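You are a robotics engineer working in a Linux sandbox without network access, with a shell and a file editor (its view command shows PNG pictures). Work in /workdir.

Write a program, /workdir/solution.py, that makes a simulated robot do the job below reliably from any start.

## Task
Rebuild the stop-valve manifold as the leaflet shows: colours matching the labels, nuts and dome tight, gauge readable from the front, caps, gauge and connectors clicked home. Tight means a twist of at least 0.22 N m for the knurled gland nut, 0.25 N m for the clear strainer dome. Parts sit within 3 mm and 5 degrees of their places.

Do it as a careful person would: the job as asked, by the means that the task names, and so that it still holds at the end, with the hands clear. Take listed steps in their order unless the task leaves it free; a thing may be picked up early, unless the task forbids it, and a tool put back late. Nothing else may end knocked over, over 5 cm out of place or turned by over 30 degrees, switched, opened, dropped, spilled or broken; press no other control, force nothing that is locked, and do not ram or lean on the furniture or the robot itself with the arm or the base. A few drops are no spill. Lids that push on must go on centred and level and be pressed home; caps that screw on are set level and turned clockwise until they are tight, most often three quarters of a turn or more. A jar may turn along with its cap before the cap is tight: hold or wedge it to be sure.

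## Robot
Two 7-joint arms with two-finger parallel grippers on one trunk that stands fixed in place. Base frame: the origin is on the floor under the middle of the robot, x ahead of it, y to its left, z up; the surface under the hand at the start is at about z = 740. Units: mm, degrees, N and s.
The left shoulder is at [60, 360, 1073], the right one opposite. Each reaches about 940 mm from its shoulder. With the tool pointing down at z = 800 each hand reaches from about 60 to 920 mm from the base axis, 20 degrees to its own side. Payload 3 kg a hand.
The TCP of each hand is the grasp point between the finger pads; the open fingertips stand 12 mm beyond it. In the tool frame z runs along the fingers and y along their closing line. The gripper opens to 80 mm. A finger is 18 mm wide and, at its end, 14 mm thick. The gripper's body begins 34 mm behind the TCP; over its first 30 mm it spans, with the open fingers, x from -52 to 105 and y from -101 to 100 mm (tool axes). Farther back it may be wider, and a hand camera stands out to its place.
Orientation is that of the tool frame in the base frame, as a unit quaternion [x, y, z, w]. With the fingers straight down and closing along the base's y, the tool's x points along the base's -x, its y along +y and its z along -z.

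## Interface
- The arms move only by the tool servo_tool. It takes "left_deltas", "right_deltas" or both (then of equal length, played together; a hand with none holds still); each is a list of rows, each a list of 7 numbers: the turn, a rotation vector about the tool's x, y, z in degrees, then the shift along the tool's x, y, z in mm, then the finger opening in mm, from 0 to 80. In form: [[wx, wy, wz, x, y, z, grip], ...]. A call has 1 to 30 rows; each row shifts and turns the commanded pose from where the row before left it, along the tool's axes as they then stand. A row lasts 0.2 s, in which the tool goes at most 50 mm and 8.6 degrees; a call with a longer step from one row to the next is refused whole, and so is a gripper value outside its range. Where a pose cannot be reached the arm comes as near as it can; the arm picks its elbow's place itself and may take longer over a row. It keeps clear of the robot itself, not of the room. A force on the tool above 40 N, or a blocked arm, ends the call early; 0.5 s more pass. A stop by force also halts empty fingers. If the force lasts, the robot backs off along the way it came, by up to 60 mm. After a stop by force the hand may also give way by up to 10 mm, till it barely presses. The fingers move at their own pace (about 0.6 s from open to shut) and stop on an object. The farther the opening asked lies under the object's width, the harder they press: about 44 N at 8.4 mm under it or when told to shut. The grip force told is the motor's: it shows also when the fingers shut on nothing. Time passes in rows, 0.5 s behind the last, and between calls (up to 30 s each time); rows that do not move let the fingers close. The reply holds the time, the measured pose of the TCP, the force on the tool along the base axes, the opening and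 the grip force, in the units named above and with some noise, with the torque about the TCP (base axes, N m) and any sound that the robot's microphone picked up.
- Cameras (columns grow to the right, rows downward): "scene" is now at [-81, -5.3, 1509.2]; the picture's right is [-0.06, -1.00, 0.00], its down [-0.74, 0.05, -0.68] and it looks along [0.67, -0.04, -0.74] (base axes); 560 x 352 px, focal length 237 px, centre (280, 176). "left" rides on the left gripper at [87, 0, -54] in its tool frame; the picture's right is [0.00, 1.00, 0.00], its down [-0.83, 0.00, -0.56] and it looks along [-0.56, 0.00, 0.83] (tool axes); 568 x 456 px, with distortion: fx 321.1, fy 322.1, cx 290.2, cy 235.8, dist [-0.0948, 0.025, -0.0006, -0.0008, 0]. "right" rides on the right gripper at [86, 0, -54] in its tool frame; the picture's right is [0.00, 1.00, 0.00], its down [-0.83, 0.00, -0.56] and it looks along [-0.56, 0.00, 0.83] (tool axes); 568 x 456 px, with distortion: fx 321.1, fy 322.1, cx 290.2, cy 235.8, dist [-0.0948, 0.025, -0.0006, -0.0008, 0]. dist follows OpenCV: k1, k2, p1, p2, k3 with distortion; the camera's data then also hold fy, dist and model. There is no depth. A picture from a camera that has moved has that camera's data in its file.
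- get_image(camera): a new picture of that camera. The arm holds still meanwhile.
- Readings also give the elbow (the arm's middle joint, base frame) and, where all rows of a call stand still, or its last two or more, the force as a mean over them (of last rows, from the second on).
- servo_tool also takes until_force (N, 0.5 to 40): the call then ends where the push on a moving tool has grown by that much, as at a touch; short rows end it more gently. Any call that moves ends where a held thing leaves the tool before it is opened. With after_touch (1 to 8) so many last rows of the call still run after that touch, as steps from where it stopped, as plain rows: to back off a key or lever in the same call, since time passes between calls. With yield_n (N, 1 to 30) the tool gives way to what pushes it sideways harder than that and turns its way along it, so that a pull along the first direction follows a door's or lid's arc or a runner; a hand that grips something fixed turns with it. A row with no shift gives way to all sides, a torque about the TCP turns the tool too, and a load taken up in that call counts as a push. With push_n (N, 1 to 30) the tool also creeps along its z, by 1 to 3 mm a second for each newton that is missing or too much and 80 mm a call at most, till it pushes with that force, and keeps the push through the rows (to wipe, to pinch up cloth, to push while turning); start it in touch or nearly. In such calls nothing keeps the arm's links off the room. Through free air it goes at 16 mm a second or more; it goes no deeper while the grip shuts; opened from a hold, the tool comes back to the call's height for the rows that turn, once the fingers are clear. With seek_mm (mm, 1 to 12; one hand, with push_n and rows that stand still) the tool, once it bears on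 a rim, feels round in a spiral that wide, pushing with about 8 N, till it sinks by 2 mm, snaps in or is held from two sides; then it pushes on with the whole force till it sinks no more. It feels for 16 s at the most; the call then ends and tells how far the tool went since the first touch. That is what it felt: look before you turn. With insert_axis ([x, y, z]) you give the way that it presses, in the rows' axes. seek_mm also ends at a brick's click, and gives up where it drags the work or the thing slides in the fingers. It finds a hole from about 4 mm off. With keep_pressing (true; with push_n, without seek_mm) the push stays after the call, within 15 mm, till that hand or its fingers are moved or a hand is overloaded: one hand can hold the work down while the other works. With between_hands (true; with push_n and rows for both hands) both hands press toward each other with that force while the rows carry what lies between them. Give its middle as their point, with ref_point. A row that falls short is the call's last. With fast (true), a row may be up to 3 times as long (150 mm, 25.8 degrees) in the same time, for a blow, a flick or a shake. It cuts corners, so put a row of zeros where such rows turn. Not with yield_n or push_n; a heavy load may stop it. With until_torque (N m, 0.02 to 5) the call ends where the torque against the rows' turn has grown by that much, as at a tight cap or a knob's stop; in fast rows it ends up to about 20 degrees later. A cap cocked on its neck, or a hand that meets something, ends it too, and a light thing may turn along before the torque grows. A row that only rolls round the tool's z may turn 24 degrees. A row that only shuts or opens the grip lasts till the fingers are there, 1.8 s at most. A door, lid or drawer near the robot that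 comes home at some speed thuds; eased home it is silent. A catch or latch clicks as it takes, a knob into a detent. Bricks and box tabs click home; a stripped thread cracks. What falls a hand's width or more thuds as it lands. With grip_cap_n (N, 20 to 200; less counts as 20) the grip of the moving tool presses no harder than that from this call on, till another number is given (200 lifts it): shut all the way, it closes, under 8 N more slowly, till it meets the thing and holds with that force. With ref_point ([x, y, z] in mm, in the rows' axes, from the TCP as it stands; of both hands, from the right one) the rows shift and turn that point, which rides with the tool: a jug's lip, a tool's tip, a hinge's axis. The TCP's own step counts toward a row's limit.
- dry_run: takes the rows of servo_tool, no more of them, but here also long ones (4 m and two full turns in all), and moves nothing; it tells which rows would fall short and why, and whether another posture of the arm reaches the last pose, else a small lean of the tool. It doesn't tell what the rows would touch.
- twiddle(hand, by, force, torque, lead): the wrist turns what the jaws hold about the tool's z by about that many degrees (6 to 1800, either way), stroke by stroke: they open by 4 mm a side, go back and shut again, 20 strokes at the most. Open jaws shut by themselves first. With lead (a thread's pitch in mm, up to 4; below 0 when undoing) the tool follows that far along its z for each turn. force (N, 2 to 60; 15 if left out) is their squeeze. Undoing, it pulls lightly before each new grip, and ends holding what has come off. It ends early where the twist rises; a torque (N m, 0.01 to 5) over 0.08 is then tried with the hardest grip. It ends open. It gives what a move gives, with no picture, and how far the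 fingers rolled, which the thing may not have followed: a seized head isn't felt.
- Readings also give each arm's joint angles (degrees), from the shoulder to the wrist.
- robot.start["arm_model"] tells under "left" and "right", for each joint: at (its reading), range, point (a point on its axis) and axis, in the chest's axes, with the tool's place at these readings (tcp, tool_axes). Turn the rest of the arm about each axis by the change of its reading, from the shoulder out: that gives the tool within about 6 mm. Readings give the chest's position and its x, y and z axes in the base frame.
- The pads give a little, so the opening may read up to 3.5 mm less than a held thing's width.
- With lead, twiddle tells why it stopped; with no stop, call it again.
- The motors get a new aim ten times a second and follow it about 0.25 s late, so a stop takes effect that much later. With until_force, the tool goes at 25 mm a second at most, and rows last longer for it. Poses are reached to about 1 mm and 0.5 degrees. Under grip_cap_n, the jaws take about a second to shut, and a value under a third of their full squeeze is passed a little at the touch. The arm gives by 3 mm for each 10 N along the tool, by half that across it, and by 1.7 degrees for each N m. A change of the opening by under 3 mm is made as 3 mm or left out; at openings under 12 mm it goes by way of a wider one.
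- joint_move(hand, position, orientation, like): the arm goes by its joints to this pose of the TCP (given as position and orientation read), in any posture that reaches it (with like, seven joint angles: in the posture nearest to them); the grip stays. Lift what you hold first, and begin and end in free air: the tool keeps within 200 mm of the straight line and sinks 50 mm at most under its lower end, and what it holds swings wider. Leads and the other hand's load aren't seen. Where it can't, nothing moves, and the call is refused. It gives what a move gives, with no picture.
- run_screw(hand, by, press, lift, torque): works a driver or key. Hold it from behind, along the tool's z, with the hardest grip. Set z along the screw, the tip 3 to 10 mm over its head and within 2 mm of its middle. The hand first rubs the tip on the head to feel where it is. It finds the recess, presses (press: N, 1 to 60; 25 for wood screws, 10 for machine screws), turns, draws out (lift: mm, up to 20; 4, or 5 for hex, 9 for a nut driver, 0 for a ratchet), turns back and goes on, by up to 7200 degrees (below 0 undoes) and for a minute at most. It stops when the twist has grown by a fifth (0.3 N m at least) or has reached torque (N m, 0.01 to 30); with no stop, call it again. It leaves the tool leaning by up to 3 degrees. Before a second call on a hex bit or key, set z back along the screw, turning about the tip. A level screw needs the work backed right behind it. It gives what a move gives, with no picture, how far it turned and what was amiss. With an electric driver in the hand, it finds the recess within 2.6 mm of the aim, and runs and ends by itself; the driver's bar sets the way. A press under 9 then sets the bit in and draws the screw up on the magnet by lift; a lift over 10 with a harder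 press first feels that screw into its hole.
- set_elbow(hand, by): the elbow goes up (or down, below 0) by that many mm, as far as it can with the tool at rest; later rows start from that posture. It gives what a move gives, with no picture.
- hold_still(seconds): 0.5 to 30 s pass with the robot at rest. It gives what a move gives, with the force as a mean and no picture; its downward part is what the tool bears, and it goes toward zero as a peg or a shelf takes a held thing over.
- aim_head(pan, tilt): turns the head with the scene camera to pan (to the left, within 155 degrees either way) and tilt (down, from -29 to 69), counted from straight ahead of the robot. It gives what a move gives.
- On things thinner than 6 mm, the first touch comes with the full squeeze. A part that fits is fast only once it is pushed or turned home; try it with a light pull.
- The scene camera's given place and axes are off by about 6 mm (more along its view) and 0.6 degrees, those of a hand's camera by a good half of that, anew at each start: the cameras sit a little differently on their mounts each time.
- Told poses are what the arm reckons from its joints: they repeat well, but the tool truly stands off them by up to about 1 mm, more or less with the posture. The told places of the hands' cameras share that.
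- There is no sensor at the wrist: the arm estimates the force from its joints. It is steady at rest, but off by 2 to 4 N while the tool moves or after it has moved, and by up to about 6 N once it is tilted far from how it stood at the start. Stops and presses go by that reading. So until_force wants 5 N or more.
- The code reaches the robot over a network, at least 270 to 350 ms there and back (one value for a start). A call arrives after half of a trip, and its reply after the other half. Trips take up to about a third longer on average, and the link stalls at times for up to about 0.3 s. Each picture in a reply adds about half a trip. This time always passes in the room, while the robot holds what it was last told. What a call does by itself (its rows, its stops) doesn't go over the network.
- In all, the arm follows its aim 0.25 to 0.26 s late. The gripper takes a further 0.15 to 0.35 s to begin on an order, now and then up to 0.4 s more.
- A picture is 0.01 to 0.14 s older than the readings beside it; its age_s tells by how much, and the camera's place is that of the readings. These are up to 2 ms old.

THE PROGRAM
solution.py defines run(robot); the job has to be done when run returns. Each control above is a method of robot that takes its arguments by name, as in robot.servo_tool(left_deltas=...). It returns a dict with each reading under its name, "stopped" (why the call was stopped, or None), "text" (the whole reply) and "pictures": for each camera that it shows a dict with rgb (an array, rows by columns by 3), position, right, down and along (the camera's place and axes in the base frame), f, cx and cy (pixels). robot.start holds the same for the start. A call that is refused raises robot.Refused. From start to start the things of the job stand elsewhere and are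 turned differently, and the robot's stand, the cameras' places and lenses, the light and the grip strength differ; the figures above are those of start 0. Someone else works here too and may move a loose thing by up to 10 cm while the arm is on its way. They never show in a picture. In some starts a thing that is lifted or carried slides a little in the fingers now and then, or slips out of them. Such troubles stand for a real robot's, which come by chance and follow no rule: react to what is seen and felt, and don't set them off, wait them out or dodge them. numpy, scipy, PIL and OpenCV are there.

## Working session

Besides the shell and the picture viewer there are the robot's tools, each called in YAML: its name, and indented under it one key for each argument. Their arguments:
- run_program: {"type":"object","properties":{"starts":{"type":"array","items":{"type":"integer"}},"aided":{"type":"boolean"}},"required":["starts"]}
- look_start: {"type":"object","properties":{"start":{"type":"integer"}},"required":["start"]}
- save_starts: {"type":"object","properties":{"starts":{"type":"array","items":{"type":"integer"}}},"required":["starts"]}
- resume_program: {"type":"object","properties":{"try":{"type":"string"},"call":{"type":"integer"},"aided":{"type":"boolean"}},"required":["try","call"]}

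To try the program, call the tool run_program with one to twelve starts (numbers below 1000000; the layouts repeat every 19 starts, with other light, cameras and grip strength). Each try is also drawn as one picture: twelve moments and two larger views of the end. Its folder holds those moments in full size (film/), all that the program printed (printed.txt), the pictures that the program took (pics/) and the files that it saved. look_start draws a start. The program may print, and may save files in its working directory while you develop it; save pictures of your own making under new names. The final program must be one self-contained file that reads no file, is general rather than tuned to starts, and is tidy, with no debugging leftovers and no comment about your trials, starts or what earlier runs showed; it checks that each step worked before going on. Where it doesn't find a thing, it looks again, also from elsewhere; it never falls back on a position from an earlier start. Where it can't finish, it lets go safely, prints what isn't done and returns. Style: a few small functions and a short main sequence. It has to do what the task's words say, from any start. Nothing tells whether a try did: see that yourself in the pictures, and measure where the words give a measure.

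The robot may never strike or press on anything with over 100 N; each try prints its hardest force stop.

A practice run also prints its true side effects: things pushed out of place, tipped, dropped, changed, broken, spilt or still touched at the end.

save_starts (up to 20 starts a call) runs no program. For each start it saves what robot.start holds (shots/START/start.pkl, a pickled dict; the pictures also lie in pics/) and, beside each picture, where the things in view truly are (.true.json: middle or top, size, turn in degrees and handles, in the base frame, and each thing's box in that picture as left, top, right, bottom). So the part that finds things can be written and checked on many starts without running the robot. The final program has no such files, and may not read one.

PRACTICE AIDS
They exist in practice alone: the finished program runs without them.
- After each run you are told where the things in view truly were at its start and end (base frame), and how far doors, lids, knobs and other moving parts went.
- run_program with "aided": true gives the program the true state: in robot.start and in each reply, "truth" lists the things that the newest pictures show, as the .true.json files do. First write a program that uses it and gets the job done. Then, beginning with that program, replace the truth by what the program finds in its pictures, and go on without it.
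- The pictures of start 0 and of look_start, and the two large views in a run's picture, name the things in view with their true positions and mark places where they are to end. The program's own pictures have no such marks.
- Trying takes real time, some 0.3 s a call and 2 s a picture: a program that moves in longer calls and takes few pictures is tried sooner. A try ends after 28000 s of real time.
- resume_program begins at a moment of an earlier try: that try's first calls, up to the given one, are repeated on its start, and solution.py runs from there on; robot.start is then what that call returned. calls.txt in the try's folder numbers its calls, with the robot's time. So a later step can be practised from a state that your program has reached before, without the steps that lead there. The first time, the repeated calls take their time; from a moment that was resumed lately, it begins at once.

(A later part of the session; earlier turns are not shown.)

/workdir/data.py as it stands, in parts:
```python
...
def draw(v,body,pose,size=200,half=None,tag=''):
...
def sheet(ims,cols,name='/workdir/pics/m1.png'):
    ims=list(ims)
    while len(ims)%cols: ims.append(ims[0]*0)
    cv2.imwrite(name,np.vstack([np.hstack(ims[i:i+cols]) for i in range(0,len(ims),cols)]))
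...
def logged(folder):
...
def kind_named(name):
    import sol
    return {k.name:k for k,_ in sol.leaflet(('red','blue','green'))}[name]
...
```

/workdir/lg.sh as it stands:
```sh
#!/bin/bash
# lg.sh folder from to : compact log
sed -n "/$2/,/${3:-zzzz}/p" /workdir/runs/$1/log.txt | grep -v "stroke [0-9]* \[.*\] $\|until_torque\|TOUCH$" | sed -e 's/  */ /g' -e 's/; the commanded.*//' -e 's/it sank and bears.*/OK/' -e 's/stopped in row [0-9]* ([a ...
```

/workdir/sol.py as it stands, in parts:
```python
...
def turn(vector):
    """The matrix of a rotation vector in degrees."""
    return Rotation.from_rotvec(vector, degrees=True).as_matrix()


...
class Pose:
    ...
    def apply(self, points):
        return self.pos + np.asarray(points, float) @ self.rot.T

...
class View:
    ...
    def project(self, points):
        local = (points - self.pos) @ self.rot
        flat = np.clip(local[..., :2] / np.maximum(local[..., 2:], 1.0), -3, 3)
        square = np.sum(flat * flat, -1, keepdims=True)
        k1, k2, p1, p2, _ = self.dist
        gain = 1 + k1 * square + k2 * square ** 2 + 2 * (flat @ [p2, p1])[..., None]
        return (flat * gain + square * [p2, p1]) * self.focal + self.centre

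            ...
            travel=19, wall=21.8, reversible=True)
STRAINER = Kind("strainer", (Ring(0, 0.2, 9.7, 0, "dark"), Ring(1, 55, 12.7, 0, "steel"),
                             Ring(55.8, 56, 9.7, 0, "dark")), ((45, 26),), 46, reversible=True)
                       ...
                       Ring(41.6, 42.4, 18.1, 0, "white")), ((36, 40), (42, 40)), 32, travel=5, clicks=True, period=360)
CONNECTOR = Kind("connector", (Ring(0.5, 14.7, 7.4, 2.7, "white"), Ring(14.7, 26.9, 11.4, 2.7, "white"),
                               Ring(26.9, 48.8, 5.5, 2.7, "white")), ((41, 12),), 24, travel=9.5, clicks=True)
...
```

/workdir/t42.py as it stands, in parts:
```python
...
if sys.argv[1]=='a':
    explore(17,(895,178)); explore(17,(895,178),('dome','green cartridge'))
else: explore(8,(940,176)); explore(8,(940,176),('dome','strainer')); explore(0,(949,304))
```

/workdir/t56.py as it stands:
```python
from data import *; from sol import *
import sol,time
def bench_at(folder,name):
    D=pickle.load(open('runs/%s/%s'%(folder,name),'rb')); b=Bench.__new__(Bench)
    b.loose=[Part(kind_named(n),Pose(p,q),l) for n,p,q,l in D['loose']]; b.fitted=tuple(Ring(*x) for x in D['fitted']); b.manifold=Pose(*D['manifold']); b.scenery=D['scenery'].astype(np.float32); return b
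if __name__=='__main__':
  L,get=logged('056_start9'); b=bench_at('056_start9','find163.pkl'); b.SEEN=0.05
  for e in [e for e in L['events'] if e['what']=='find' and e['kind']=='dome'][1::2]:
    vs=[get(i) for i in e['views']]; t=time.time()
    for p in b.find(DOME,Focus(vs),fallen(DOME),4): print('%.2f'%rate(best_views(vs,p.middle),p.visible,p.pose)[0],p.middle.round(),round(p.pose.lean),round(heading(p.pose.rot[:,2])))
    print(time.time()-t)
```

```bash
cd /workdir; cat > endview.py <<'X'
import sys,glob,cv2,numpy as np
ims=[]
for f in sorted(sum((glob.glob('/workdir/runs/%s'%a) for a in sys.argv[1:]),[])):
    fs=sorted(glob.glob(f+'/pics/*.png'),key=lambda f:int(f.split('/')[-1].split('_')[0]))
    for g in (fs[-12],fs[-2]):
        im=cv2.imread(g); im=(255*(im/255)**.8).astype(np.uint8); im=cv2.resize(im,(426,342),interpolation=cv2.INTER_AREA); cv2.putText(im,f.split('start')[-1]+' '+g.split('/')[-1],(4,14),0,.45,(0,255,255)); ims.append(im)
while len(ims)%4: ims.append(ims[0]*0)
cv2.imwrite('/workdir/pics/m1.png',np.vstack([np.hstack(ims[i:i+4]) for i in range(0,len(ims),4)]))
X
python3 endview.py '061_*'; ./lg.sh 060_start215 "LET GO blue cap" "PLAN green cap" | head -70
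```

```text
[447] PRINT LET GO blue cap
[448] PRINT blue cap: it slipped out of the fingers
[448] SEARCH blue cap [660. -33.7 898.9]
[466] port [700.4 -27.4 739.6] moved [0.7 1.5 0.6] yaw 0.13 rate 0.50
[466] INSPECT #117 blue cap rise 5.0 rate 0.03 [True, False] err [ 0.4 -66.4 -0.5] 
[466] cands 0.62 [611. -62. 756.] L0; 0.59 [611. -62. 756.] L180; 0.24 [615. -41. 746.] L174; 0.22 [611. -62. 761.] L101; 0.19 [610. -63. 758.] L89;
[466] FOUND [610.7 -62.2 755.7] lean 0 err [ 0.7 -0.2 0.7] #117
[466] truth [([700.0, 39.0, 839.0], 0), ([610.0, -62.0, 755.0], 180), ([513.0, 110.0, 747.0], 0)]
[466] PLAN blue cap (0, -66) [610.7 -62.2 749.2] lean 0 left yaw -0 tilt 0 h 12 c5 t=947 cpu 0s J3 [-27, 152]
[470] seen #118 [609.2 -63.5 749.2] lean 0 spin 0 rate 0.60 last 0.60 err [-0.8 -1.5 0.7]
[472] seen #119 [609.8 -63.3 748. ] lean 0 spin 0 rate 0.62 last 0.50 err [-0.2 -1.3 -0.6]
[474] seen #120 [609.5 -63.2 748.3] lean 0 spin 0 rate 0.54 last 0.27 err [-0.5 -1.2 -0.2]
[475] held [ 0.2 0. 14.7] [ 0. -0.] gap 17.5
[480] inhand #122 r 0.30 
[480] port [699.2 -28.6 739. ] moved [-1.1 -1.3 -0.6] yaw -0.05 rate 0.57
[483] sink 6 short 9.1 side [-0.3 -0.4] yaw 15 tilt 0.5
[485] {'push_n': 10, 'seek_mm': 4} [700.8 -28.5 854.2] F [-0.6 3.3 7.7] gap 17.5 went: [1.3, 0.8, -1.0]
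[486] {'push_n': 10, 'seek_mm': 4} [700.6 -28.4 853.8] F [-2.1 0.7 8. ] gap 17.5 went: [-0.2, 0.1, -0.4]
[488] PULL False
[492] inhand #124 r 0.14 SLID [-0.4 -0. -1.2] [-0.2 -0. ] spin 0 r 0.30
[492] port [699.4 -28.7 739.2] moved [ 0.2 -0.1 0.2] yaw -0.00 rate 0.57
[495] sink 6 short 8.6 side [ 0.1 -0. ] yaw 15 tilt 0.3
[497] {'push_n': 10, 'seek_mm': 4} [700.9 -28.5 853.7] F [-1.7 1.2 7.8] gap 17.5 went: [1.0, 0.5, -0.2]
[498] {'push_n': 10, 'seek_mm': 4} [701.9 -28.1 853.5] F [-2.6 1.1 7.6] gap 17.5 went: [1.3, 0.3, -0.1]
[500] PULL False
[500] PRINT blue cap: it does not go into its port
[505] SET DOWN [490.7 -90.2 746.4] lean 0 lost False [490.7 -90.1 808.7 -60. 0.1 0.1]
[505] PLAN blue cap (0, -66) [490.7 -90.2 740. ] lean 0 right yaw 30 tilt 0 h 12 c3 t=1093 cpu 0s J3 [14, 43]
[510] seen #125 [492.8 -89.2 740. ] lean 0 spin -60 rate 0.55 last 0.55 err [ 1.8 -0.2 -0.5]
[512] seen #126 [492.7 -89.2 740. ] lean 0 spin -60 rate 0.65 last 0.61 err [ 1.7 -0.2 -0.5]
[514] seen #127 [492.2 -89.4 740.9] lean 0 spin -60 rate 0.62 last 0.44 err [ 1.2 -0.4 0.4]
[515] held [ 1.4 0. 14.2] [-0.1 0. ] gap 17.5
[520] inhand #129 r 0.27 
[520] port [700.9 -27.4 739.5] moved [1.5 1.3 0.4] yaw 0.09 rate 0.51
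[523] sink 6 short 8.6 side [0.9 0.3] yaw 75 tilt -0.3
[525] {'push_n': 10, 'seek_mm': 4} [702.3 -23.7 854.1] F [-2. -2.7 8.5] gap 17.5 went: [0.0, 2.0, -0.4]
[526] {'push_n': 10, 'seek_mm': 4} [702.3 -21.9 853.9] F [-1.8 -3.7 9.1] gap 17.5 went: [-0.2, 1.7, -0.1]
[528] PULL False
[532] inhand #131 r 0.25 
[532] port [700.8 -27.5 739.8] moved [-0.1 -0.1 0.2] yaw 0.17 rate 0.51
[535] sink 6 short 7.7 side [ 0.6 -0.4] yaw 75 tilt 0.2
[537] {'push_n': 10, 'seek_mm': 4} [701.6 -24.1 854. ] F [-2.6 -3.9 9.1] gap 17.5 went: [-0.2, 2.4, -0.2]
[538] {'push_n': 10, 'seek_mm': 4} [701.6 -22.4 853.9] F [-2.2 -2.1 7.1] gap 17.5 went: [-0.2, 1.6, -0.1]
[540] PULL False
[540] PRINT blue cap: it does not go into its port
[545] SET DOWN [490.5 -89.4 746.4] lean 0 lost False [491.5 -89. 809.3 30.1 0.2 0.3]
[545] PLAN blue cap (0, -66) [490.5 -89.4 740. ] lean 0 left yaw -45 tilt 0 h 12 c3 t=1233 cpu 0s J3 [-15, 116]
[550] seen #132 [488.7 -90.6 740. ] lean 0 spin -60 rate 0.58 last 0.58 err [-1.3 -1.6 -0.5]
[552] seen #133 [488.8 -90.6 740. ] lean 0 spin -60 rate 0.67 last 0.61 err [-1.2 -1.6 -0.6]
[554] seen #134 [488.7 -90.5 740.3] lean 0 spin -60 rate 0.61 last 0.36 err [-1.3 -1.5 -0.3]
[555] held [ 0.6 0. 15.1] [-0.1 0. ] gap 17.8
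[560] inhand #136 r 0.25 
[560] port [699.1 -27.7 739.5] moved [-1.7 -0.2 -0.3] yaw -0.39 rate 0.50
[563] sink 6 short 8.4 side [ 0.1 -0.5] yaw -105 tilt -0.0
[565] {'push_n': 10, 'seek_mm': 4} [701.1 -28.4 854. ] F [-1.4 1.5 9.8] gap 17.8 went: [1.6, 0.7, -1.2]
[566] {'push_n': 10, 'seek_mm': 4} [702.4 -27.5 853.7] F [-2.8 3.2 9.3] gap 17.8 went: [1.2, 0.9, -0.5]
[568] PULL False
[572] inhand #138 r 0.00 SLID [-0.3 0. -1.8] [0.1 0. ] spin -0 r 0.24
[572] port [699. -27.7 739.6] moved [-0.1 -0. 0.1] yaw -0.36 rate 0.50
[575] sink 6 short 8.3 side [0.5 0.2] yaw -105 tilt -0.2
[577] {'push_n': 10, 'seek_mm': 4} [701. -27.3 853.6] F [-1.3 0.6 7.4] gap 17.8 went: [2.0, 0.7, -0.1]
[578] {'push_n': 10, 'seek_mm': 4} [703. -26.7 853.7] F [-1.4 0.6 8.7] gap 17.8 went: [1.7, 0.7, -0.1]
[580] PULL False
[580] PRINT blue cap: it does not go into its port
[586] SET DOWN [490.3 -90.2 746.5] lean 0 lost False [490.8 -90.4 808.2 -60.1 -0. -0. ]
[586] PLAN blue cap (0, -66) [490.3 -90.2 740. ] lean 0 right yaw 30 tilt 0 h 12 c3 t=1375 cpu 0s J3 [16, 46]
[591] seen #139 [492.7 -89.6 740. ] lean 0 spin -75 rate 0.51 last 0.51 err [ 1.7 -0.6 -0.5]
[593] seen #140 [492.5 -89.4 740.3] lean 0 spin -75 rate 0.64 last 0.61 err [ 1.5 -0.4 -0.2]
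[595] seen #141 [492. -89.5 741.1] lean 0 spin -75 rate 0.61 last 0.44 err [ 1. -0.5 0.5]
[596] held [ 1. 0. 14.4] [-0.1 0. ] gap 17.8
```

View /workdir/pics/m1.png

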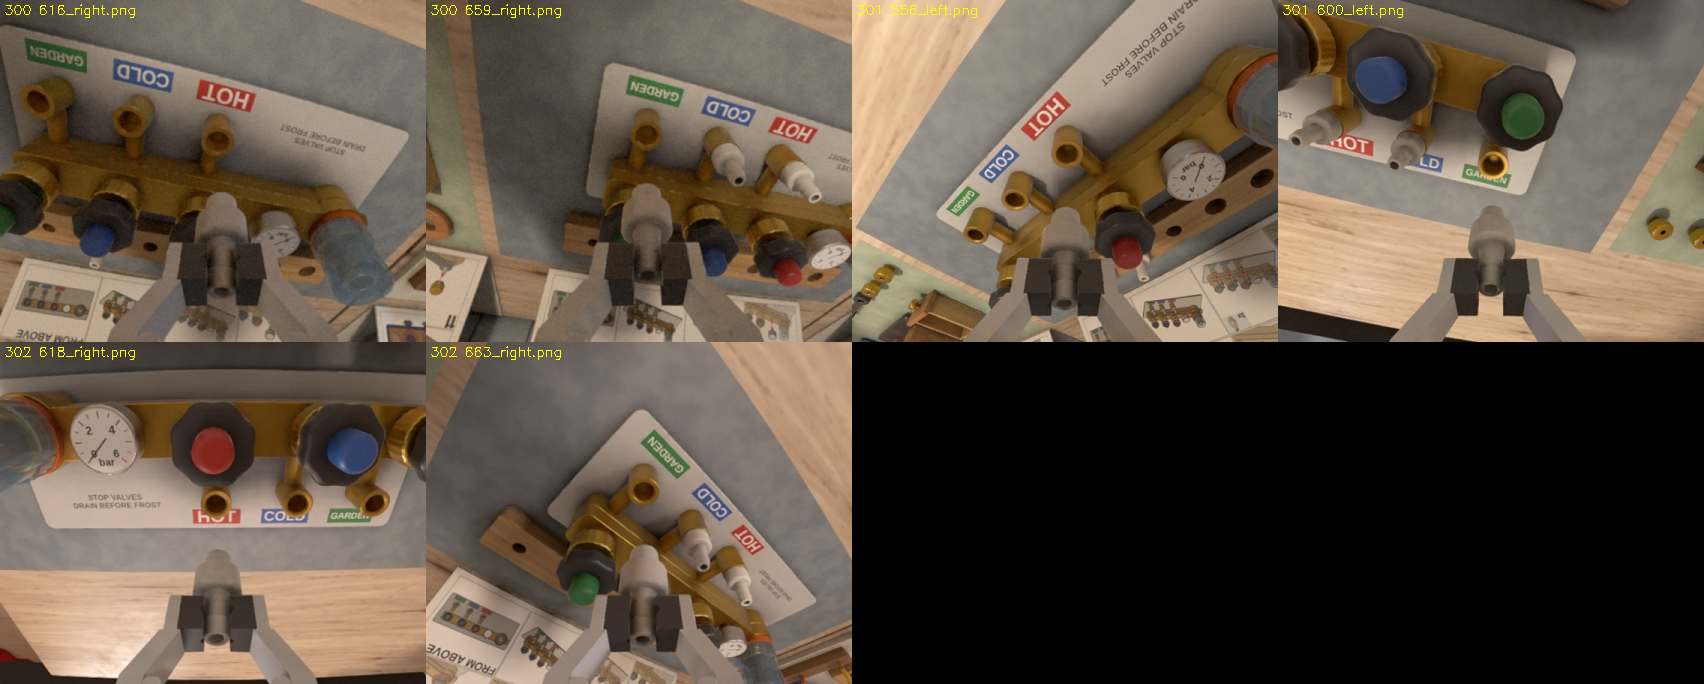

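```bash
cd /workdir; cat > u1.py <<'X'
from t56 import *
L,get=logged('060_start215')
k=kind_named('blue cap'); ims=[]
for i in [113,114,115,116,117,118,119,120]:
    v=get(i); p=Pose(np.array([610,-62,748.5]))
    ims.append(draw(v,k.body,p,200,tag=str(i)))
for i in [113,114,115,116,117,118,119,120]:
    v=get(i); p=Pose(np.array([610,-62,761.8]),turn([0,180,0]))
    ims.append(draw(v,k.body,p,200,tag=str(i)))
for i in [113,114,115,116,117,118,119,120]:
    v=get(i); p=Pose(np.array([610,-62,761.8]),turn([0,180,0]))
    c=v.project(p.apply(k.middle)).astype(int); r=int(14*321/norm(v.pos-p.pos))+3
    ims.append(cv2.resize(v.rgb[c[1]-r:c[1]+r,c[0]-r:c[0]+r,::-1][::-1,::-1],(200,200),interpolation=cv2.INTER_CUBIC))
sheet(ims,8)
X
python3 u1.py; for s in 215 216 217 218 219 220; do grep -h "FOUND\|   truth\|cands" runs/060_start$s/log.txt 2>/dev/null| cut -c1-210 | sed "s/^/$s /; s/  */ /g"; done | head -120
```

```text
215 [73] cands 0.45 [918. 283. 765.] L0; 0.14 [933. 287. 753.] L85; 0.14 [933. 287. 752.] L86; 0.12 [928. 271. 751.] L84; 0.08 [912. 451. 775.] L176;
215 [73] FOUND [918.2 282.6 764.9] lean 0 err [-0.8 -2.4 -2.1] #29
215 [73] truth [([919.0, 285.0, 767.0], 0), ([444.0, 112.0, 767.0], 0), ([848.0, -116.0, 767.0], 0)]
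215 [155] cands 0.70 [619. 130. 753.] L0; 0.51 [620. 130. 754.] L180; 0.41 [701. 167. 799.] L180; 0.27 [701. -33. 792.] L167; 0.25 [701. -33. 789.] L0;
215 [155] FOUND [619.5 130.2 753.4] lean 0 err [-0.5 0.2 -1.6] #55
215 [155] truth [([620.0, 130.0, 755.0], 0), ([604.0, 279.0, 747.0], 0), ([717.0, 293.0, 747.0], 0)]
215 [371] cands 0.43 [ 556. -220. 747.] L0; 0.17 [ 688. -142. 766.] L90; 0.12 [ 705. -242. 766.] L88; 0.11 [ 716. -109. 767.] L88; 0.10 [ 550. -218. 758.] L85;
215 [371] FOUND [ 556.5 -219.8 746.7] lean 0 err [ 1.5 -0.8 0.7] #90
215 [371] truth [([700.0, -28.0, 826.0], 0), ([555.0, -219.0, 746.0], 0), ([700.0, 39.0, 826.0], 0)]
215 [415] cands 0.65 [615. 104. 752.] L0; 0.61 [615. 104. 753.] L180; 0.41 [615. 104. 754.] L102; 0.21 [614. 53. 741.] L0; 0.20 [615. 36. 747.] L102;
215 [415] FOUND [614.8 104.4 752.4] lean 0 err [-1.2 -0.6 -2.6] #104
215 [415] truth [([616.0, 105.0, 755.0], 0), ([561.0, -44.0, 747.0], 0), ([513.0, 110.0, 747.0], 0)]
215 [466] cands 0.62 [611. -62. 756.] L0; 0.59 [611. -62. 756.] L180; 0.24 [615. -41. 746.] L174; 0.22 [611. -62. 761.] L101; 0.19 [610. -63. 758.] L89;
215 [466] FOUND [610.7 -62.2 755.7] lean 0 err [ 0.7 -0.2 0.7] #117
215 [466] truth [([700.0, 39.0, 839.0], 0), ([610.0, -62.0, 755.0], 180), ([513.0, 110.0, 747.0], 0)]
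215 [976] cands 0.65 [513. -85. 749.] L0; 0.61 [513. -85. 749.] L180; 0.29 [615. -40. 744.] L168; 0.28 [514. -85. 752.] L85; 0.22 [616. -40. 742.] L8;
215 [976] FOUND [513.4 -84.9 748.8] lean 0 err [0.4 0.1 1.8] #209
215 [976] truth [([700.0, 39.0, 839.0], 0), ([513.0, -85.0, 747.0], 180), ([513.0, 110.0, 747.0], 0)]
215 [1000] cands 0.60 [513. 109. 745.] L0; 0.54 [513. 109. 745.] L180; 0.30 [513. 109. 748.] L81; 0.27 [513. 109. 748.] L79; 0.08 [636. -20. 761.] L10;
215 [1000] FOUND [512.8 109.2 744.9] lean 0 err [-0.2 -0.8 -2.1] #217
215 [1000] truth [([513.0, -85.0, 747.0], 180), ([513.0, 110.0, 747.0], 0)]
215 [1093] cands 0.27 [751. 218. 755.] L90; 0.24 [692. 3. 814.] L11; 0.14 [791. 9. 751.] L88; 0.12 [840. 169. 772.] L81; 0.09 [774. 38. 801.] L88;
215 [1093] FOUND [751.1 218.2 755.3] lean 90 err [ 1.1 -0.8 2.3] #240
215 [1093] truth [([750.0, 219.0, 753.0], 90), ([851.0, 302.0, 767.0], 0)]
215 [1103] cands 0.31 [751. 217. 754.] L86; 0.21 [735. 65. 753.] L81; 0.13 [725. 74. 817.] L3; 0.12 [888. 272. 792.] L86; 0.10 [788. 80. 798.] L88;
215 [1103] FOUND [750.9 217.4 753.6] lean 86 err [ 0.9 -1.6 0.6] #245
215 [1103] truth [([750.0, 219.0, 753.0], 90), ([851.0, 302.0, 767.0], 0)]
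215 [1112] cands 0.30 [751. 218. 754.] L87; 0.19 [735. 63. 753.] L81; 0.14 [725. 74. 817.] L3; 0.12 [887. 272. 794.] L86; 0.08 [740. 173. 771.] L4;
215 [1112] FOUND [750.9 217.6 753.6] lean 87 err [ 0.9 -1.4 0.6] #250
215 [1112] truth [([750.0, 219.0, 753.0], 90), ([851.0, 302.0, 767.0], 0)]
215 [1138] cands 0.62 [752. 10. 759.] L9; 0.28 [700. -30. 810.] L10; 0.17 [767. 2. 777.] L67; 0.15 [668. -48. 760.] L12; 0.14 [693. -52. 801.] L66;
215 [1138] FOUND [752. 9.6 758.8] lean 9 #258
215 [1138] truth []
215 [1202] cands 0.62 [789. 70. 769.] L0; 0.58 [789. 20. 769.] L0; 0.53 [789. -30. 768.] L0; 0.45 [790. 70. 762.] L177; 0.39 [789. 20. 762.] L177;
215 [1202] FOUND [789.4 69.6 769.2] lean 0 err [-0.6 -0.4 -1.8] #275
215 [1202] truth [([790.0, 70.0, 771.0], 0), ([789.0, 21.0, 771.0], 0), ([789.0, -29.0, 771.0], 0)]
216 [236] cands 0.73 [722. 231. 768.] L0; 0.50 [722. 231. 768.] L180; 0.43 [650. 167. 791.] L180; 0.37 [650. 101. 779.] L6; 0.29 [652. 101. 792.] L173;
216 [236] FOUND [722.3 230.8 767.5] lean 0 err [ 0.3 -0.2 -0.5] #59
216 [236] truth [([651.0, 38.0, 803.0], 0), ([650.0, -28.0, 803.0], 0), ([722.0, 231.0, 768.0], 0)]
216 [324] cands 0.62 [454. 78. 746.] L0; 0.07 [471. 88. 763.] L90; 0.07 [389. 225. 763.] L85; 0.06 [447. 70. 758.] L81; 0.06 [602. -34. 750.] L0;
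216 [324] FOUND [454.1 77.6 745.7] lean 0 err [ 0.1 -0.4 -0.3] #72
216 [324] truth [([583.0, -192.0, 746.0], 0), ([454.0, 78.0, 746.0], 0), ([674.0, -230.0, 746.0], 0)]
216 [511] cands 0.41 [797. 290. 766.] L0; 0.27 [794. 288. 767.] L177; 0.21 [797. 298. 767.] L86; 0.21 [797. 298. 767.] L86; 0.14 [803. 291. 766.] L89;
216 [511] FOUND [797. 289.9 766.2] lean 0 err [ 0. -0.1 -0.8] #125
216 [511] truth [([797.0, 290.0, 767.0], 0)]
216 [631] cands 0.67 [720. -1. 785.] L0; 0.64 [740. -46. 771.] L0; 0.51 [720. -1. 778.] L180; 0.42 [740. -46. 764.] L180; 0.14 [640. 99. 808.] L3;
216 [631] FOUND [720.3 -1.5 784.9] lean 0 err [-0.7 0.5 -0.1] #149
216 [631] truth [([591.0, 39.0, 789.0], 0), ([721.0, -2.0, 785.0], 0), ([741.0, -47.0, 771.0], 0)]
217 [76] cands 0.12 [750. 75. 759.] L173; 0.10 [636. 236. 786.] L8; 0.10 [756. 74. 779.] L5; 0.08 [764. 72. 757.] L91; 0.08 [764. 73. 756.] L89;
217 [131] cands 0.15 [766. 76. 761.] L67; 0.10 [ 640. -112. 778.] L8; 0.10 [565. 464. 793.] L98; 0.10 [747. 74. 764.] L174; 0.09 [766. 66. 759.] L70;
217 [131] NOT FOUND [731.1 66.7 863.7] lean 0 err [-24.9 9.7 113.7] #55
217 [131] truth [([756.0, 57.0, 750.0], 90), ([940.0, 176.0, 767.0], 0), ([848.0, 1.0, 767.0], 0)]
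217 [146] cands 0.09 [750. 77. 764.] L171; 0.08 [765. 72. 755.] L88; 0.08 [765. 72. 755.] L88; 0.07 [756. 73. 779.] L3; 0.07 [636. 236. 786.] L7;
217 [201] cands 0.10 [567. 464. 792.] L98; 0.10 [747. 73. 765.] L172; 0.09 [ 640. -111. 783.] L10; 0.09 [ 615. -126. 750.] L88; 0.09 [615. -97. 749.] L91;
217 [201] NOT FOUND [731.1 66.7 863.7] lean 0 err [-24.9 9.7 113.7] #84
217 [201] truth [([756.0, 57.0, 750.0], 90), ([940.0, 176.0, 767.0], 0), ([848.0, 1.0, 767.0], 0)]
217 [219] cands 0.10 [749. 77. 765.] L172; 0.10 [636. 237. 786.] L5; 0.09 [764. 72. 756.] L90; 0.08 [765. 72. 757.] L84; 0.07 [740. 84. 750.] L87;
217 [274] cands 0.11 [ 630. -115. 771.] L91; 0.10 [565. 463. 793.] L99; 0.10 [566. 465. 793.] L100; 0.10 [ 629. -101. 749.] L92; 0.09 [749. 72. 762.] L174;
217 [274] NOT FOUND [731.1 66.7 863.7] lean 0 err [-24.9 9.7 113.7] #113
217 [274] truth [([756.0, 57.0, 750.0], 90), ([940.0, 176.0, 767.0], 0), ([848.0, 1.0, 767.0], 0)]
217 [355] cands 0.81 [652. 144. 746.] L0; 0.77 [713. 109. 746.] L0; 0.71 [552. 91. 746.] L0; 0.61 [653. 145. 745.] L163; 0.54 [552. 91. 748.] L180;
217 [355] FOUND [552.2 90.8 746.4] lean 0 err [ 0.2 -0.2 -0.6] #136
217 [355] truth [([552.0, 91.0, 747.0], 0), ([652.0, 144.0, 747.0], 0), ([712.0, 109.0, 747.0], 0)]
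217 [478] cands 0.51 [ 521. -256. 745.] L0; 0.47 [ 582. -320. 745.] L0; 0.33 [ 640. -375. 744.] L0; 0.18 [ 693. -293. 772.] L86; 0.10 [ 559. -374. 737.] L7;
217 [478] FOUND [ 581.7 -319.7 745.2] lean 0 err [-0.3 0.3 -0.8] #154
217 [478] truth [([521.0, -256.0, 746.0], 0), ([582.0, -320.0, 746.0], 0), ([639.0, -375.0, 746.0], 0)]
217 [607] cands 0.45 [722. 73. 755.] L89; 0.32 [722. 73. 767.] L89; 0.13 [ 752. -144. 748.] L89; 0.11 [ 753. -120. 773.] L0; 0.08 [855. -8. 760.] L76;
217 [607] FOUND [721.7 73.4 754.7] lean 89 err [ 0.7 -0.6 1.7] #191
217 [607] truth [([721.0, 74.0, 753.0], 90), ([869.0, 144.0, 767.0], 0)]
217 [634] cands 0.26 [512. 114. 754.] L89; 0.18 [558. 216. 750.] L85; 0.11 [553. 250. 786.] L7; 0.11 [578. 216. 803.] L83; 0.08 [554. 234. 754.] L88;
217 [634] FOUND [512. 114.1 754. ] lean 89 err [-0. 0.1 1. ] #199
217 [634] truth [([512.0, 114.0, 753.0], 90), ([869.0, 144.0, 767.0], 0)]
217 [690] cands 0.46 [868. 142. 766.] L0; 0.24 [864. 142. 767.] L177; 0.23 [868. 143. 767.] L83; 0.18 [866. 140. 766.] L89; 0.17 [859. 133. 766.] L90;
217 [690] FOUND [867.7 142.4 766.2] lean 0 err [-0.3 0.4 -0.8] #214
217 [690] truth [([868.0, 142.0, 767.0], 0)]
217 [706] cands 0.40 [951. 132. 766.] L0; 0.26 [949. 133. 767.] L180; 0.17 [950. 136. 767.] L85; 0.14 [938. 133. 774.] L95; 0.13 [955. 124. 767.] L80;
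217 [706] FOUND [951.1 131.6 766.2] lean 0 err [-0.9 -0.4 -0.8] #219
217 [706] truth [([952.0, 132.0, 767.0], 0)]
217 [762] cands 0.35 [951. 131. 766.] L0; 0.34 [931. 132. 786.] L100; 0.33 [942. 130. 775.] L82; 0.23 [943. 131. 775.] L180; 0.22 [968. 118. 766.] L91;
217 [762] FOUND [950.9 130.9 766.2] lean 0 #243
217 [762] truth []
217 [808] cands 0.65 [ 790. -192. 771.] L0; 0.62 [ 791. -142. 772.] L0; 0.32 [ 791. -142. 764.] L177; 0.30 [ 790. -192. 764.] L177; 0.15 [692. -54. 810.] L0;
217 [863] cands 0.65 [ 790. -143. 772.] L0; 0.63 [ 789. -192. 772.] L0; 0.34 [ 791. -143. 766.] L173; 0.30 [ 790. -192. 765.] L175; 0.26 [628. -13. 764.] L91;
217 [863] NOT FOUND [ 664.3 -109.3 867.9] lean 0 err [-126.7 33.7 96.9] #281
217 [863] truth [([754.0, -5.0, 752.0], 90), ([791.0, -143.0, 771.0], 0), ([790.0, -193.0, 771.0], 0)]
217 [898] cands 0.68 [ 790. -192. 771.] L0; 0.53 [ 643. -112. 788.] L0; 0.31 [ 790. -192. 764.] L180; 0.25 [ 644. -112. 772.] L173; 0.17 [629. -2. 747.] L88;
217 [953] cands 0.57 [ 790. -192. 772.] L0; 0.54 [ 643. -112. 789.] L0; 0.42 [ 643. -112. 782.] L177; 0.34 [629. 6. 766.] L92; 0.29 [629. -16. 765.] L91;
217 [953] NOT FOUND [ 664.3 -109.3 867.9] lean 0 err [21.3 2.7 78.9] #315
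217 [953] truth [([754.0, -5.0, 752.0], 90), ([643.0, -112.0, 789.0], 0), ([790.0, -193.0, 771.0], 0)]
217 [989] cands 0.49 [ 643. -177. 789.] L3; 0.23 [ 644. -111. 771.] L167; 0.23 [ 641. -176. 768.] L170; 0.19 [ 641. -112. 766.] L4; 0.16 [692. -53. 809.] L0;
217 [1044] cands 0.56 [ 644. -177. 789.] L0; 0.55 [ 643. -112. 788.] L0; 0.41 [ 643. -113. 781.] L175; 0.34 [ 633. -178. 773.] L89; 0.26 [690. -51. 808.] L177;
217 [1044] NOT FOUND [ 664.3 -109.3 867.9] lean 0 err [21.3 2.7 78.9] #349
217 [1044] truth [([754.0, -5.0, 752.0], 90), ([643.0, -112.0, 789.0], 0), ([644.0, -178.0, 789.0], 3)]
219 [117] cands 0.38 [ 877. -133. 751.] L88; 0.25 [ 701. -178. 814.] L0; 0.10 [ 895. -116. 755.] L92; 0.09 [ 895. -118. 753.] L98; 0.09 [ 641. -243. 769.] L177;
219 [117] FOUND [ 877.1 -133.2 751. ] lean 88 err [-0.9 0.8 1. ] #43
219 [117] truth [([701.0, -112.0, 813.0], 0), ([701.0, -178.0, 813.0], 0), ([878.0, -134.0, 750.0], 90)]
219 [125] cands 0.43 [ 878. -133. 750.] L89; 0.19 [ 702. -110. 811.] L0; 0.09 [ 714. -194. 793.] L87; 0.09 [714. -90. 800.] L90; 0.07 [ 717. -149. 814.] L5;
219 [125] FOUND [ 877.7 -132.8 749.8] lean 89 err [-0.3 1.2 -0.2] #46
219 [125] truth [([701.0, -112.0, 813.0], 0), ([701.0, -178.0, 813.0], 0), ([878.0, -134.0, 750.0], 90)]
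219 [132] cands 0.41 [ 878. -133. 750.] L89; 0.19 [ 702. -110. 812.] L3; 0.15 [744. 12. 787.] L10; 0.08 [727. -41. 790.] L4; 0.07 [730. -85. 795.] L93;
219 [132] FOUND [ 877.6 -133.3 750.3] lean 89 err [-0.4 0.7 0.3] #49
219 [132] truth [([701.0, -112.0, 813.0], 0), ([701.0, -178.0, 813.0], 0), ([878.0, -134.0, 750.0], 90)]
219 [154] cands 0.70 [571. -27. 747.] L0; 0.53 [701. 18. 800.] L180; 0.50 [571. -27. 747.] L180; 0.32 [701. 18. 792.] L9; 0.22 [ 701. -112. 792.] L0;
219 [154] FOUND [571.2 -27.4 746.8] lean 0 err [ 0.2 0.6 -0.2] #57
219 [154] truth [([571.0, -28.0, 747.0], 0), ([651.0, 116.0, 747.0], 0), ([736.0, 126.0, 747.0], 0)]
219 [372] cands 0.51 [588. 132. 768.] L3; 0.16 [687. 274. 775.] L79; 0.15 [557. 259. 777.] L6; 0.13 [568. 303. 815.] L3; 0.10 [631. 237. 765.] L90;
219 [372] FOUND [588.4 132.4 768.3] lean 3 err [1.4 0.4 0.3] #103
219 [372] truth [([587.0, 132.0, 768.0], 0), ([831.0, 131.0, 767.0], 0)]
219 [503] cands 0.58 [ 787. -102. 771.] L0; 0.55 [ 788. -202. 771.] L0; 0.50 [ 788. -152. 771.] L0; 0.37 [ 787. -102. 765.] L180; 0.30 [ 788. -202. 764.] L180;
219 [503] FOUND [ 787.2 -102.2 771.4] lean 0 err [0.2 0.8 0.4] #131
219 [503] truth [([787.0, -103.0, 771.0], 0), ([788.0, -152.0, 771.0], 0), ([788.0, -202.0, 771.0], 0)]
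219 [570] cands 0.47 [ 851. -201. 752.] L89; 0.16 [708. -47. 812.] L180; 0.14 [709. -46. 810.] L6; 0.13 [ 913. -229. 755.] L108; 0.13 [907. -23. 760.] L78;
219 [570] FOUND [ 850.6 -201.1 752.2] lean 89 err [-0.4 -0.1 0.2] #149
219 [570] truth [([643.0, -112.0, 789.0], 0), ([851.0, -201.0, 752.0], 90), ([643.0, -178.0, 789.0], 3)]
219 [599] cands 0.46 [447. -47. 752.] L89; 0.15 [ 625. -104. 772.] L4; 0.12 [441. -51. 758.] L176; 0.11 [610. 50. 762.] L9; 0.11 [ 614. -110. 776.] L177;
219 [599] FOUND [447.4 -46.8 751.5] lean 89 err [-0.6 0.2 0.5] #157
219 [599] truth [([643.0, -112.0, 789.0], 0), ([448.0, -47.0, 751.0], 90)]
220 [96] cands 0.13 [ 507. -196. 755.] L180; 0.10 [ 505. -201. 762.] L0; 0.09 [453. -34. 775.] L180; 0.09 [ 567. -164. 763.] L180; 0.08 [ 580. -191. 746.] L83;
220 [152] cands 0.40 [428. -33. 749.] L89; 0.11 [689. 567. 803.] L93; 0.09 [671. 380. 768.] L174; 0.08 [744. 609. 751.] L67; 0.07 [740. 608. 753.] L67;
220 [166] cands 0.44 [428. -33. 746.] L89; 0.32 [411. -33. 736.] L180; 0.10 [ 585. -172. 774.] L10; 0.08 [ 500. -193. 763.] L173; 0.07 [ 496. -186. 770.] L12;
```

View /workdir/pics/m1.png

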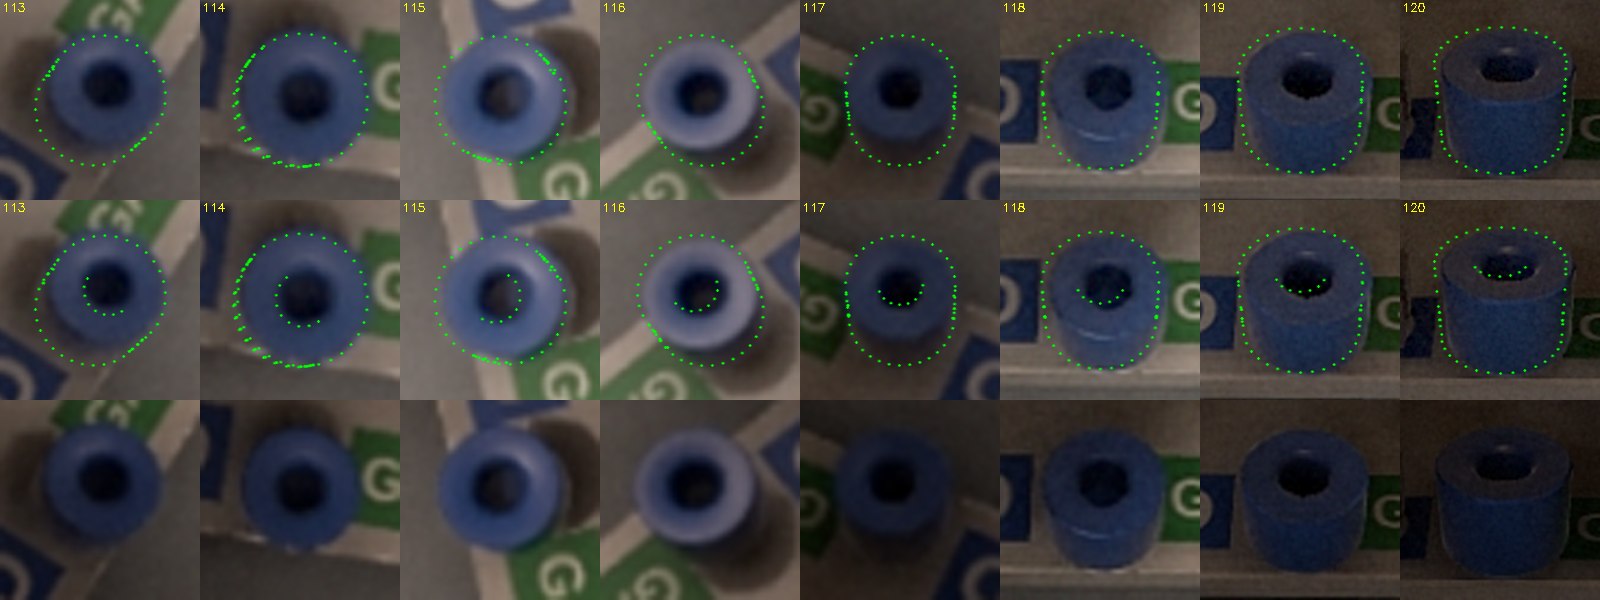

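```bash
cd /workdir; for f in runs/0[345]*_start*/log.txt; do grep -A14 "slipped out" $f | grep -h "PRINT.*slipped\|SEARCH\|FOUND\|   truth" | sed "s/  */ /g; s|^|$(echo $f | cut -d/ -f2) |" | cut -c1-170; done | head -90; ls -d runs/0[345]*_start* | wc -l
```

```text
032_start17 [82] PRINT blue cartridge: it slipped out of the fingers
032_start17 [90] SEARCH blue cartridge [895. 178.7 765.9]
032_start17 [152] FOUND [894.9 177.5 766.6] lean 0 err [-0.1 -0.5 -0.4] #60
032_start17 [152] truth [([651.0, -62.0, 813.0], 0), ([895.0, 178.0, 767.0], 0), ([804.0, 115.0, 767.0], 0)]
032_start17 [160] SEARCH blue cartridge [895. 178.8 763.3]
032_start18 [245] PRINT gland nut: it slipped out of the fingers
032_start18 [246] SEARCH gland nut [713. 126.9 813.7]
032_start18 [264] FOUND [712.5 126.3 746.3] lean 0 err [ 0.5 0.3 -0.7] #66
032_start18 [264] truth [([700.0, -112.0, 803.0], 0), ([699.0, -178.0, 803.0], 0), ([712.0, 126.0, 747.0], 0)]
056_start9 [65] PRINT red cartridge: it slipped out of the fingers
056_start9 [65] SEARCH red cartridge [532.9 -6.3 874.1]
056_start9 [76] FOUND [511.9 45. 750.4] lean 89 err [-1.1 -1. 0.4] #31
056_start9 [76] truth [([513.0, 46.0, 750.0], 90), ([803.0, -162.0, 767.0], 0), ([472.0, 102.0, 767.0], 0)]
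056_start9 [266] PRINT gland nut: it slipped out of the fingers
056_start9 [266] SEARCH gland nut [652. 163.1 858.2]
056_start9 [278] FOUND [645.9 169.9 747. ] lean 0 err [ 0.9 -0.1 0. ] #70
056_start9 [278] truth [([650.0, -127.0, 803.0], 0), ([650.0, -61.0, 803.0], 0), ([645.0, 170.0, 747.0], 0)]
056_start9 [536] PRINT dome: it slipped out of the fingers
056_start9 [537] SEARCH dome [736.3 180. 860. ]
056_start9 [610] NOT FOUND [736.3 180. 860. ] lean 0 #162
056_start9 [610] truth []
056_start9 [610] SEARCH dome [736.3 180. 860. ]
056_start9 [676] NOT FOUND [736.3 180. 860. ] lean 0 #191
056_start9 [676] truth []
058_start18 [236] PRINT gland nut: it slipped out of the fingers
058_start18 [236] SEARCH gland nut [489.5 109.4 827.5]
058_start18 [248] FOUND [486.9 112.5 747. ] lean 0 err [-0.1 0.5 -0. ] #62
058_start18 [248] truth [([701.0, -112.0, 803.0], 0), ([701.0, -178.0, 803.0], 0), ([487.0, 112.0, 747.0], 0)]
55
```

```bash
cd /workdir; cat > u2.py <<'X'
from t56 import *
ims=[]
def crop(v,p,half=70,size=260):
    c=v.project(np.array(p,float)); r=half*321/norm(v.pos-p); k=size/(2*r); A=np.array([[-k,0,size/2+k*c[0]],[0,-k,size/2+k*c[1]]])
    im=cv2.warpAffine((255*(v.rgb[:,:,::-1]/255)**.7).astype(np.uint8),A,(size,size),flags=cv2.INTER_CUBIC); cv2.putText(im,str(v.number),(2,12),0,.45,(0,255,255)); cv2.circle(im,(size//2,size//2),2,(0,255,0),-1); return im
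if __name__=='__main__':
  for f,p,k,n in (('060_start217',(756,57,750),'red cartridge',0),('060_start217',(754,-5,752),'connector',0),('060_start215',(750,219,753),'strainer',0),('060_start219',(878,-134,750),'green cartridge',0),('060_start217',(952,132,767),'dome',-2)):
    L,get=logged(f); e=[e for e in L['events'] if e['what']=='find' and e['kind']==k and len(e['views'])<10][n]
    row=[crop(get(i),p) for i in e['views'][:6]]; ims+=row+[row[0]*0]*(6-len(row))
  sheet(ims,6)
X
python3 u2.py
```

```text
(no output)
```

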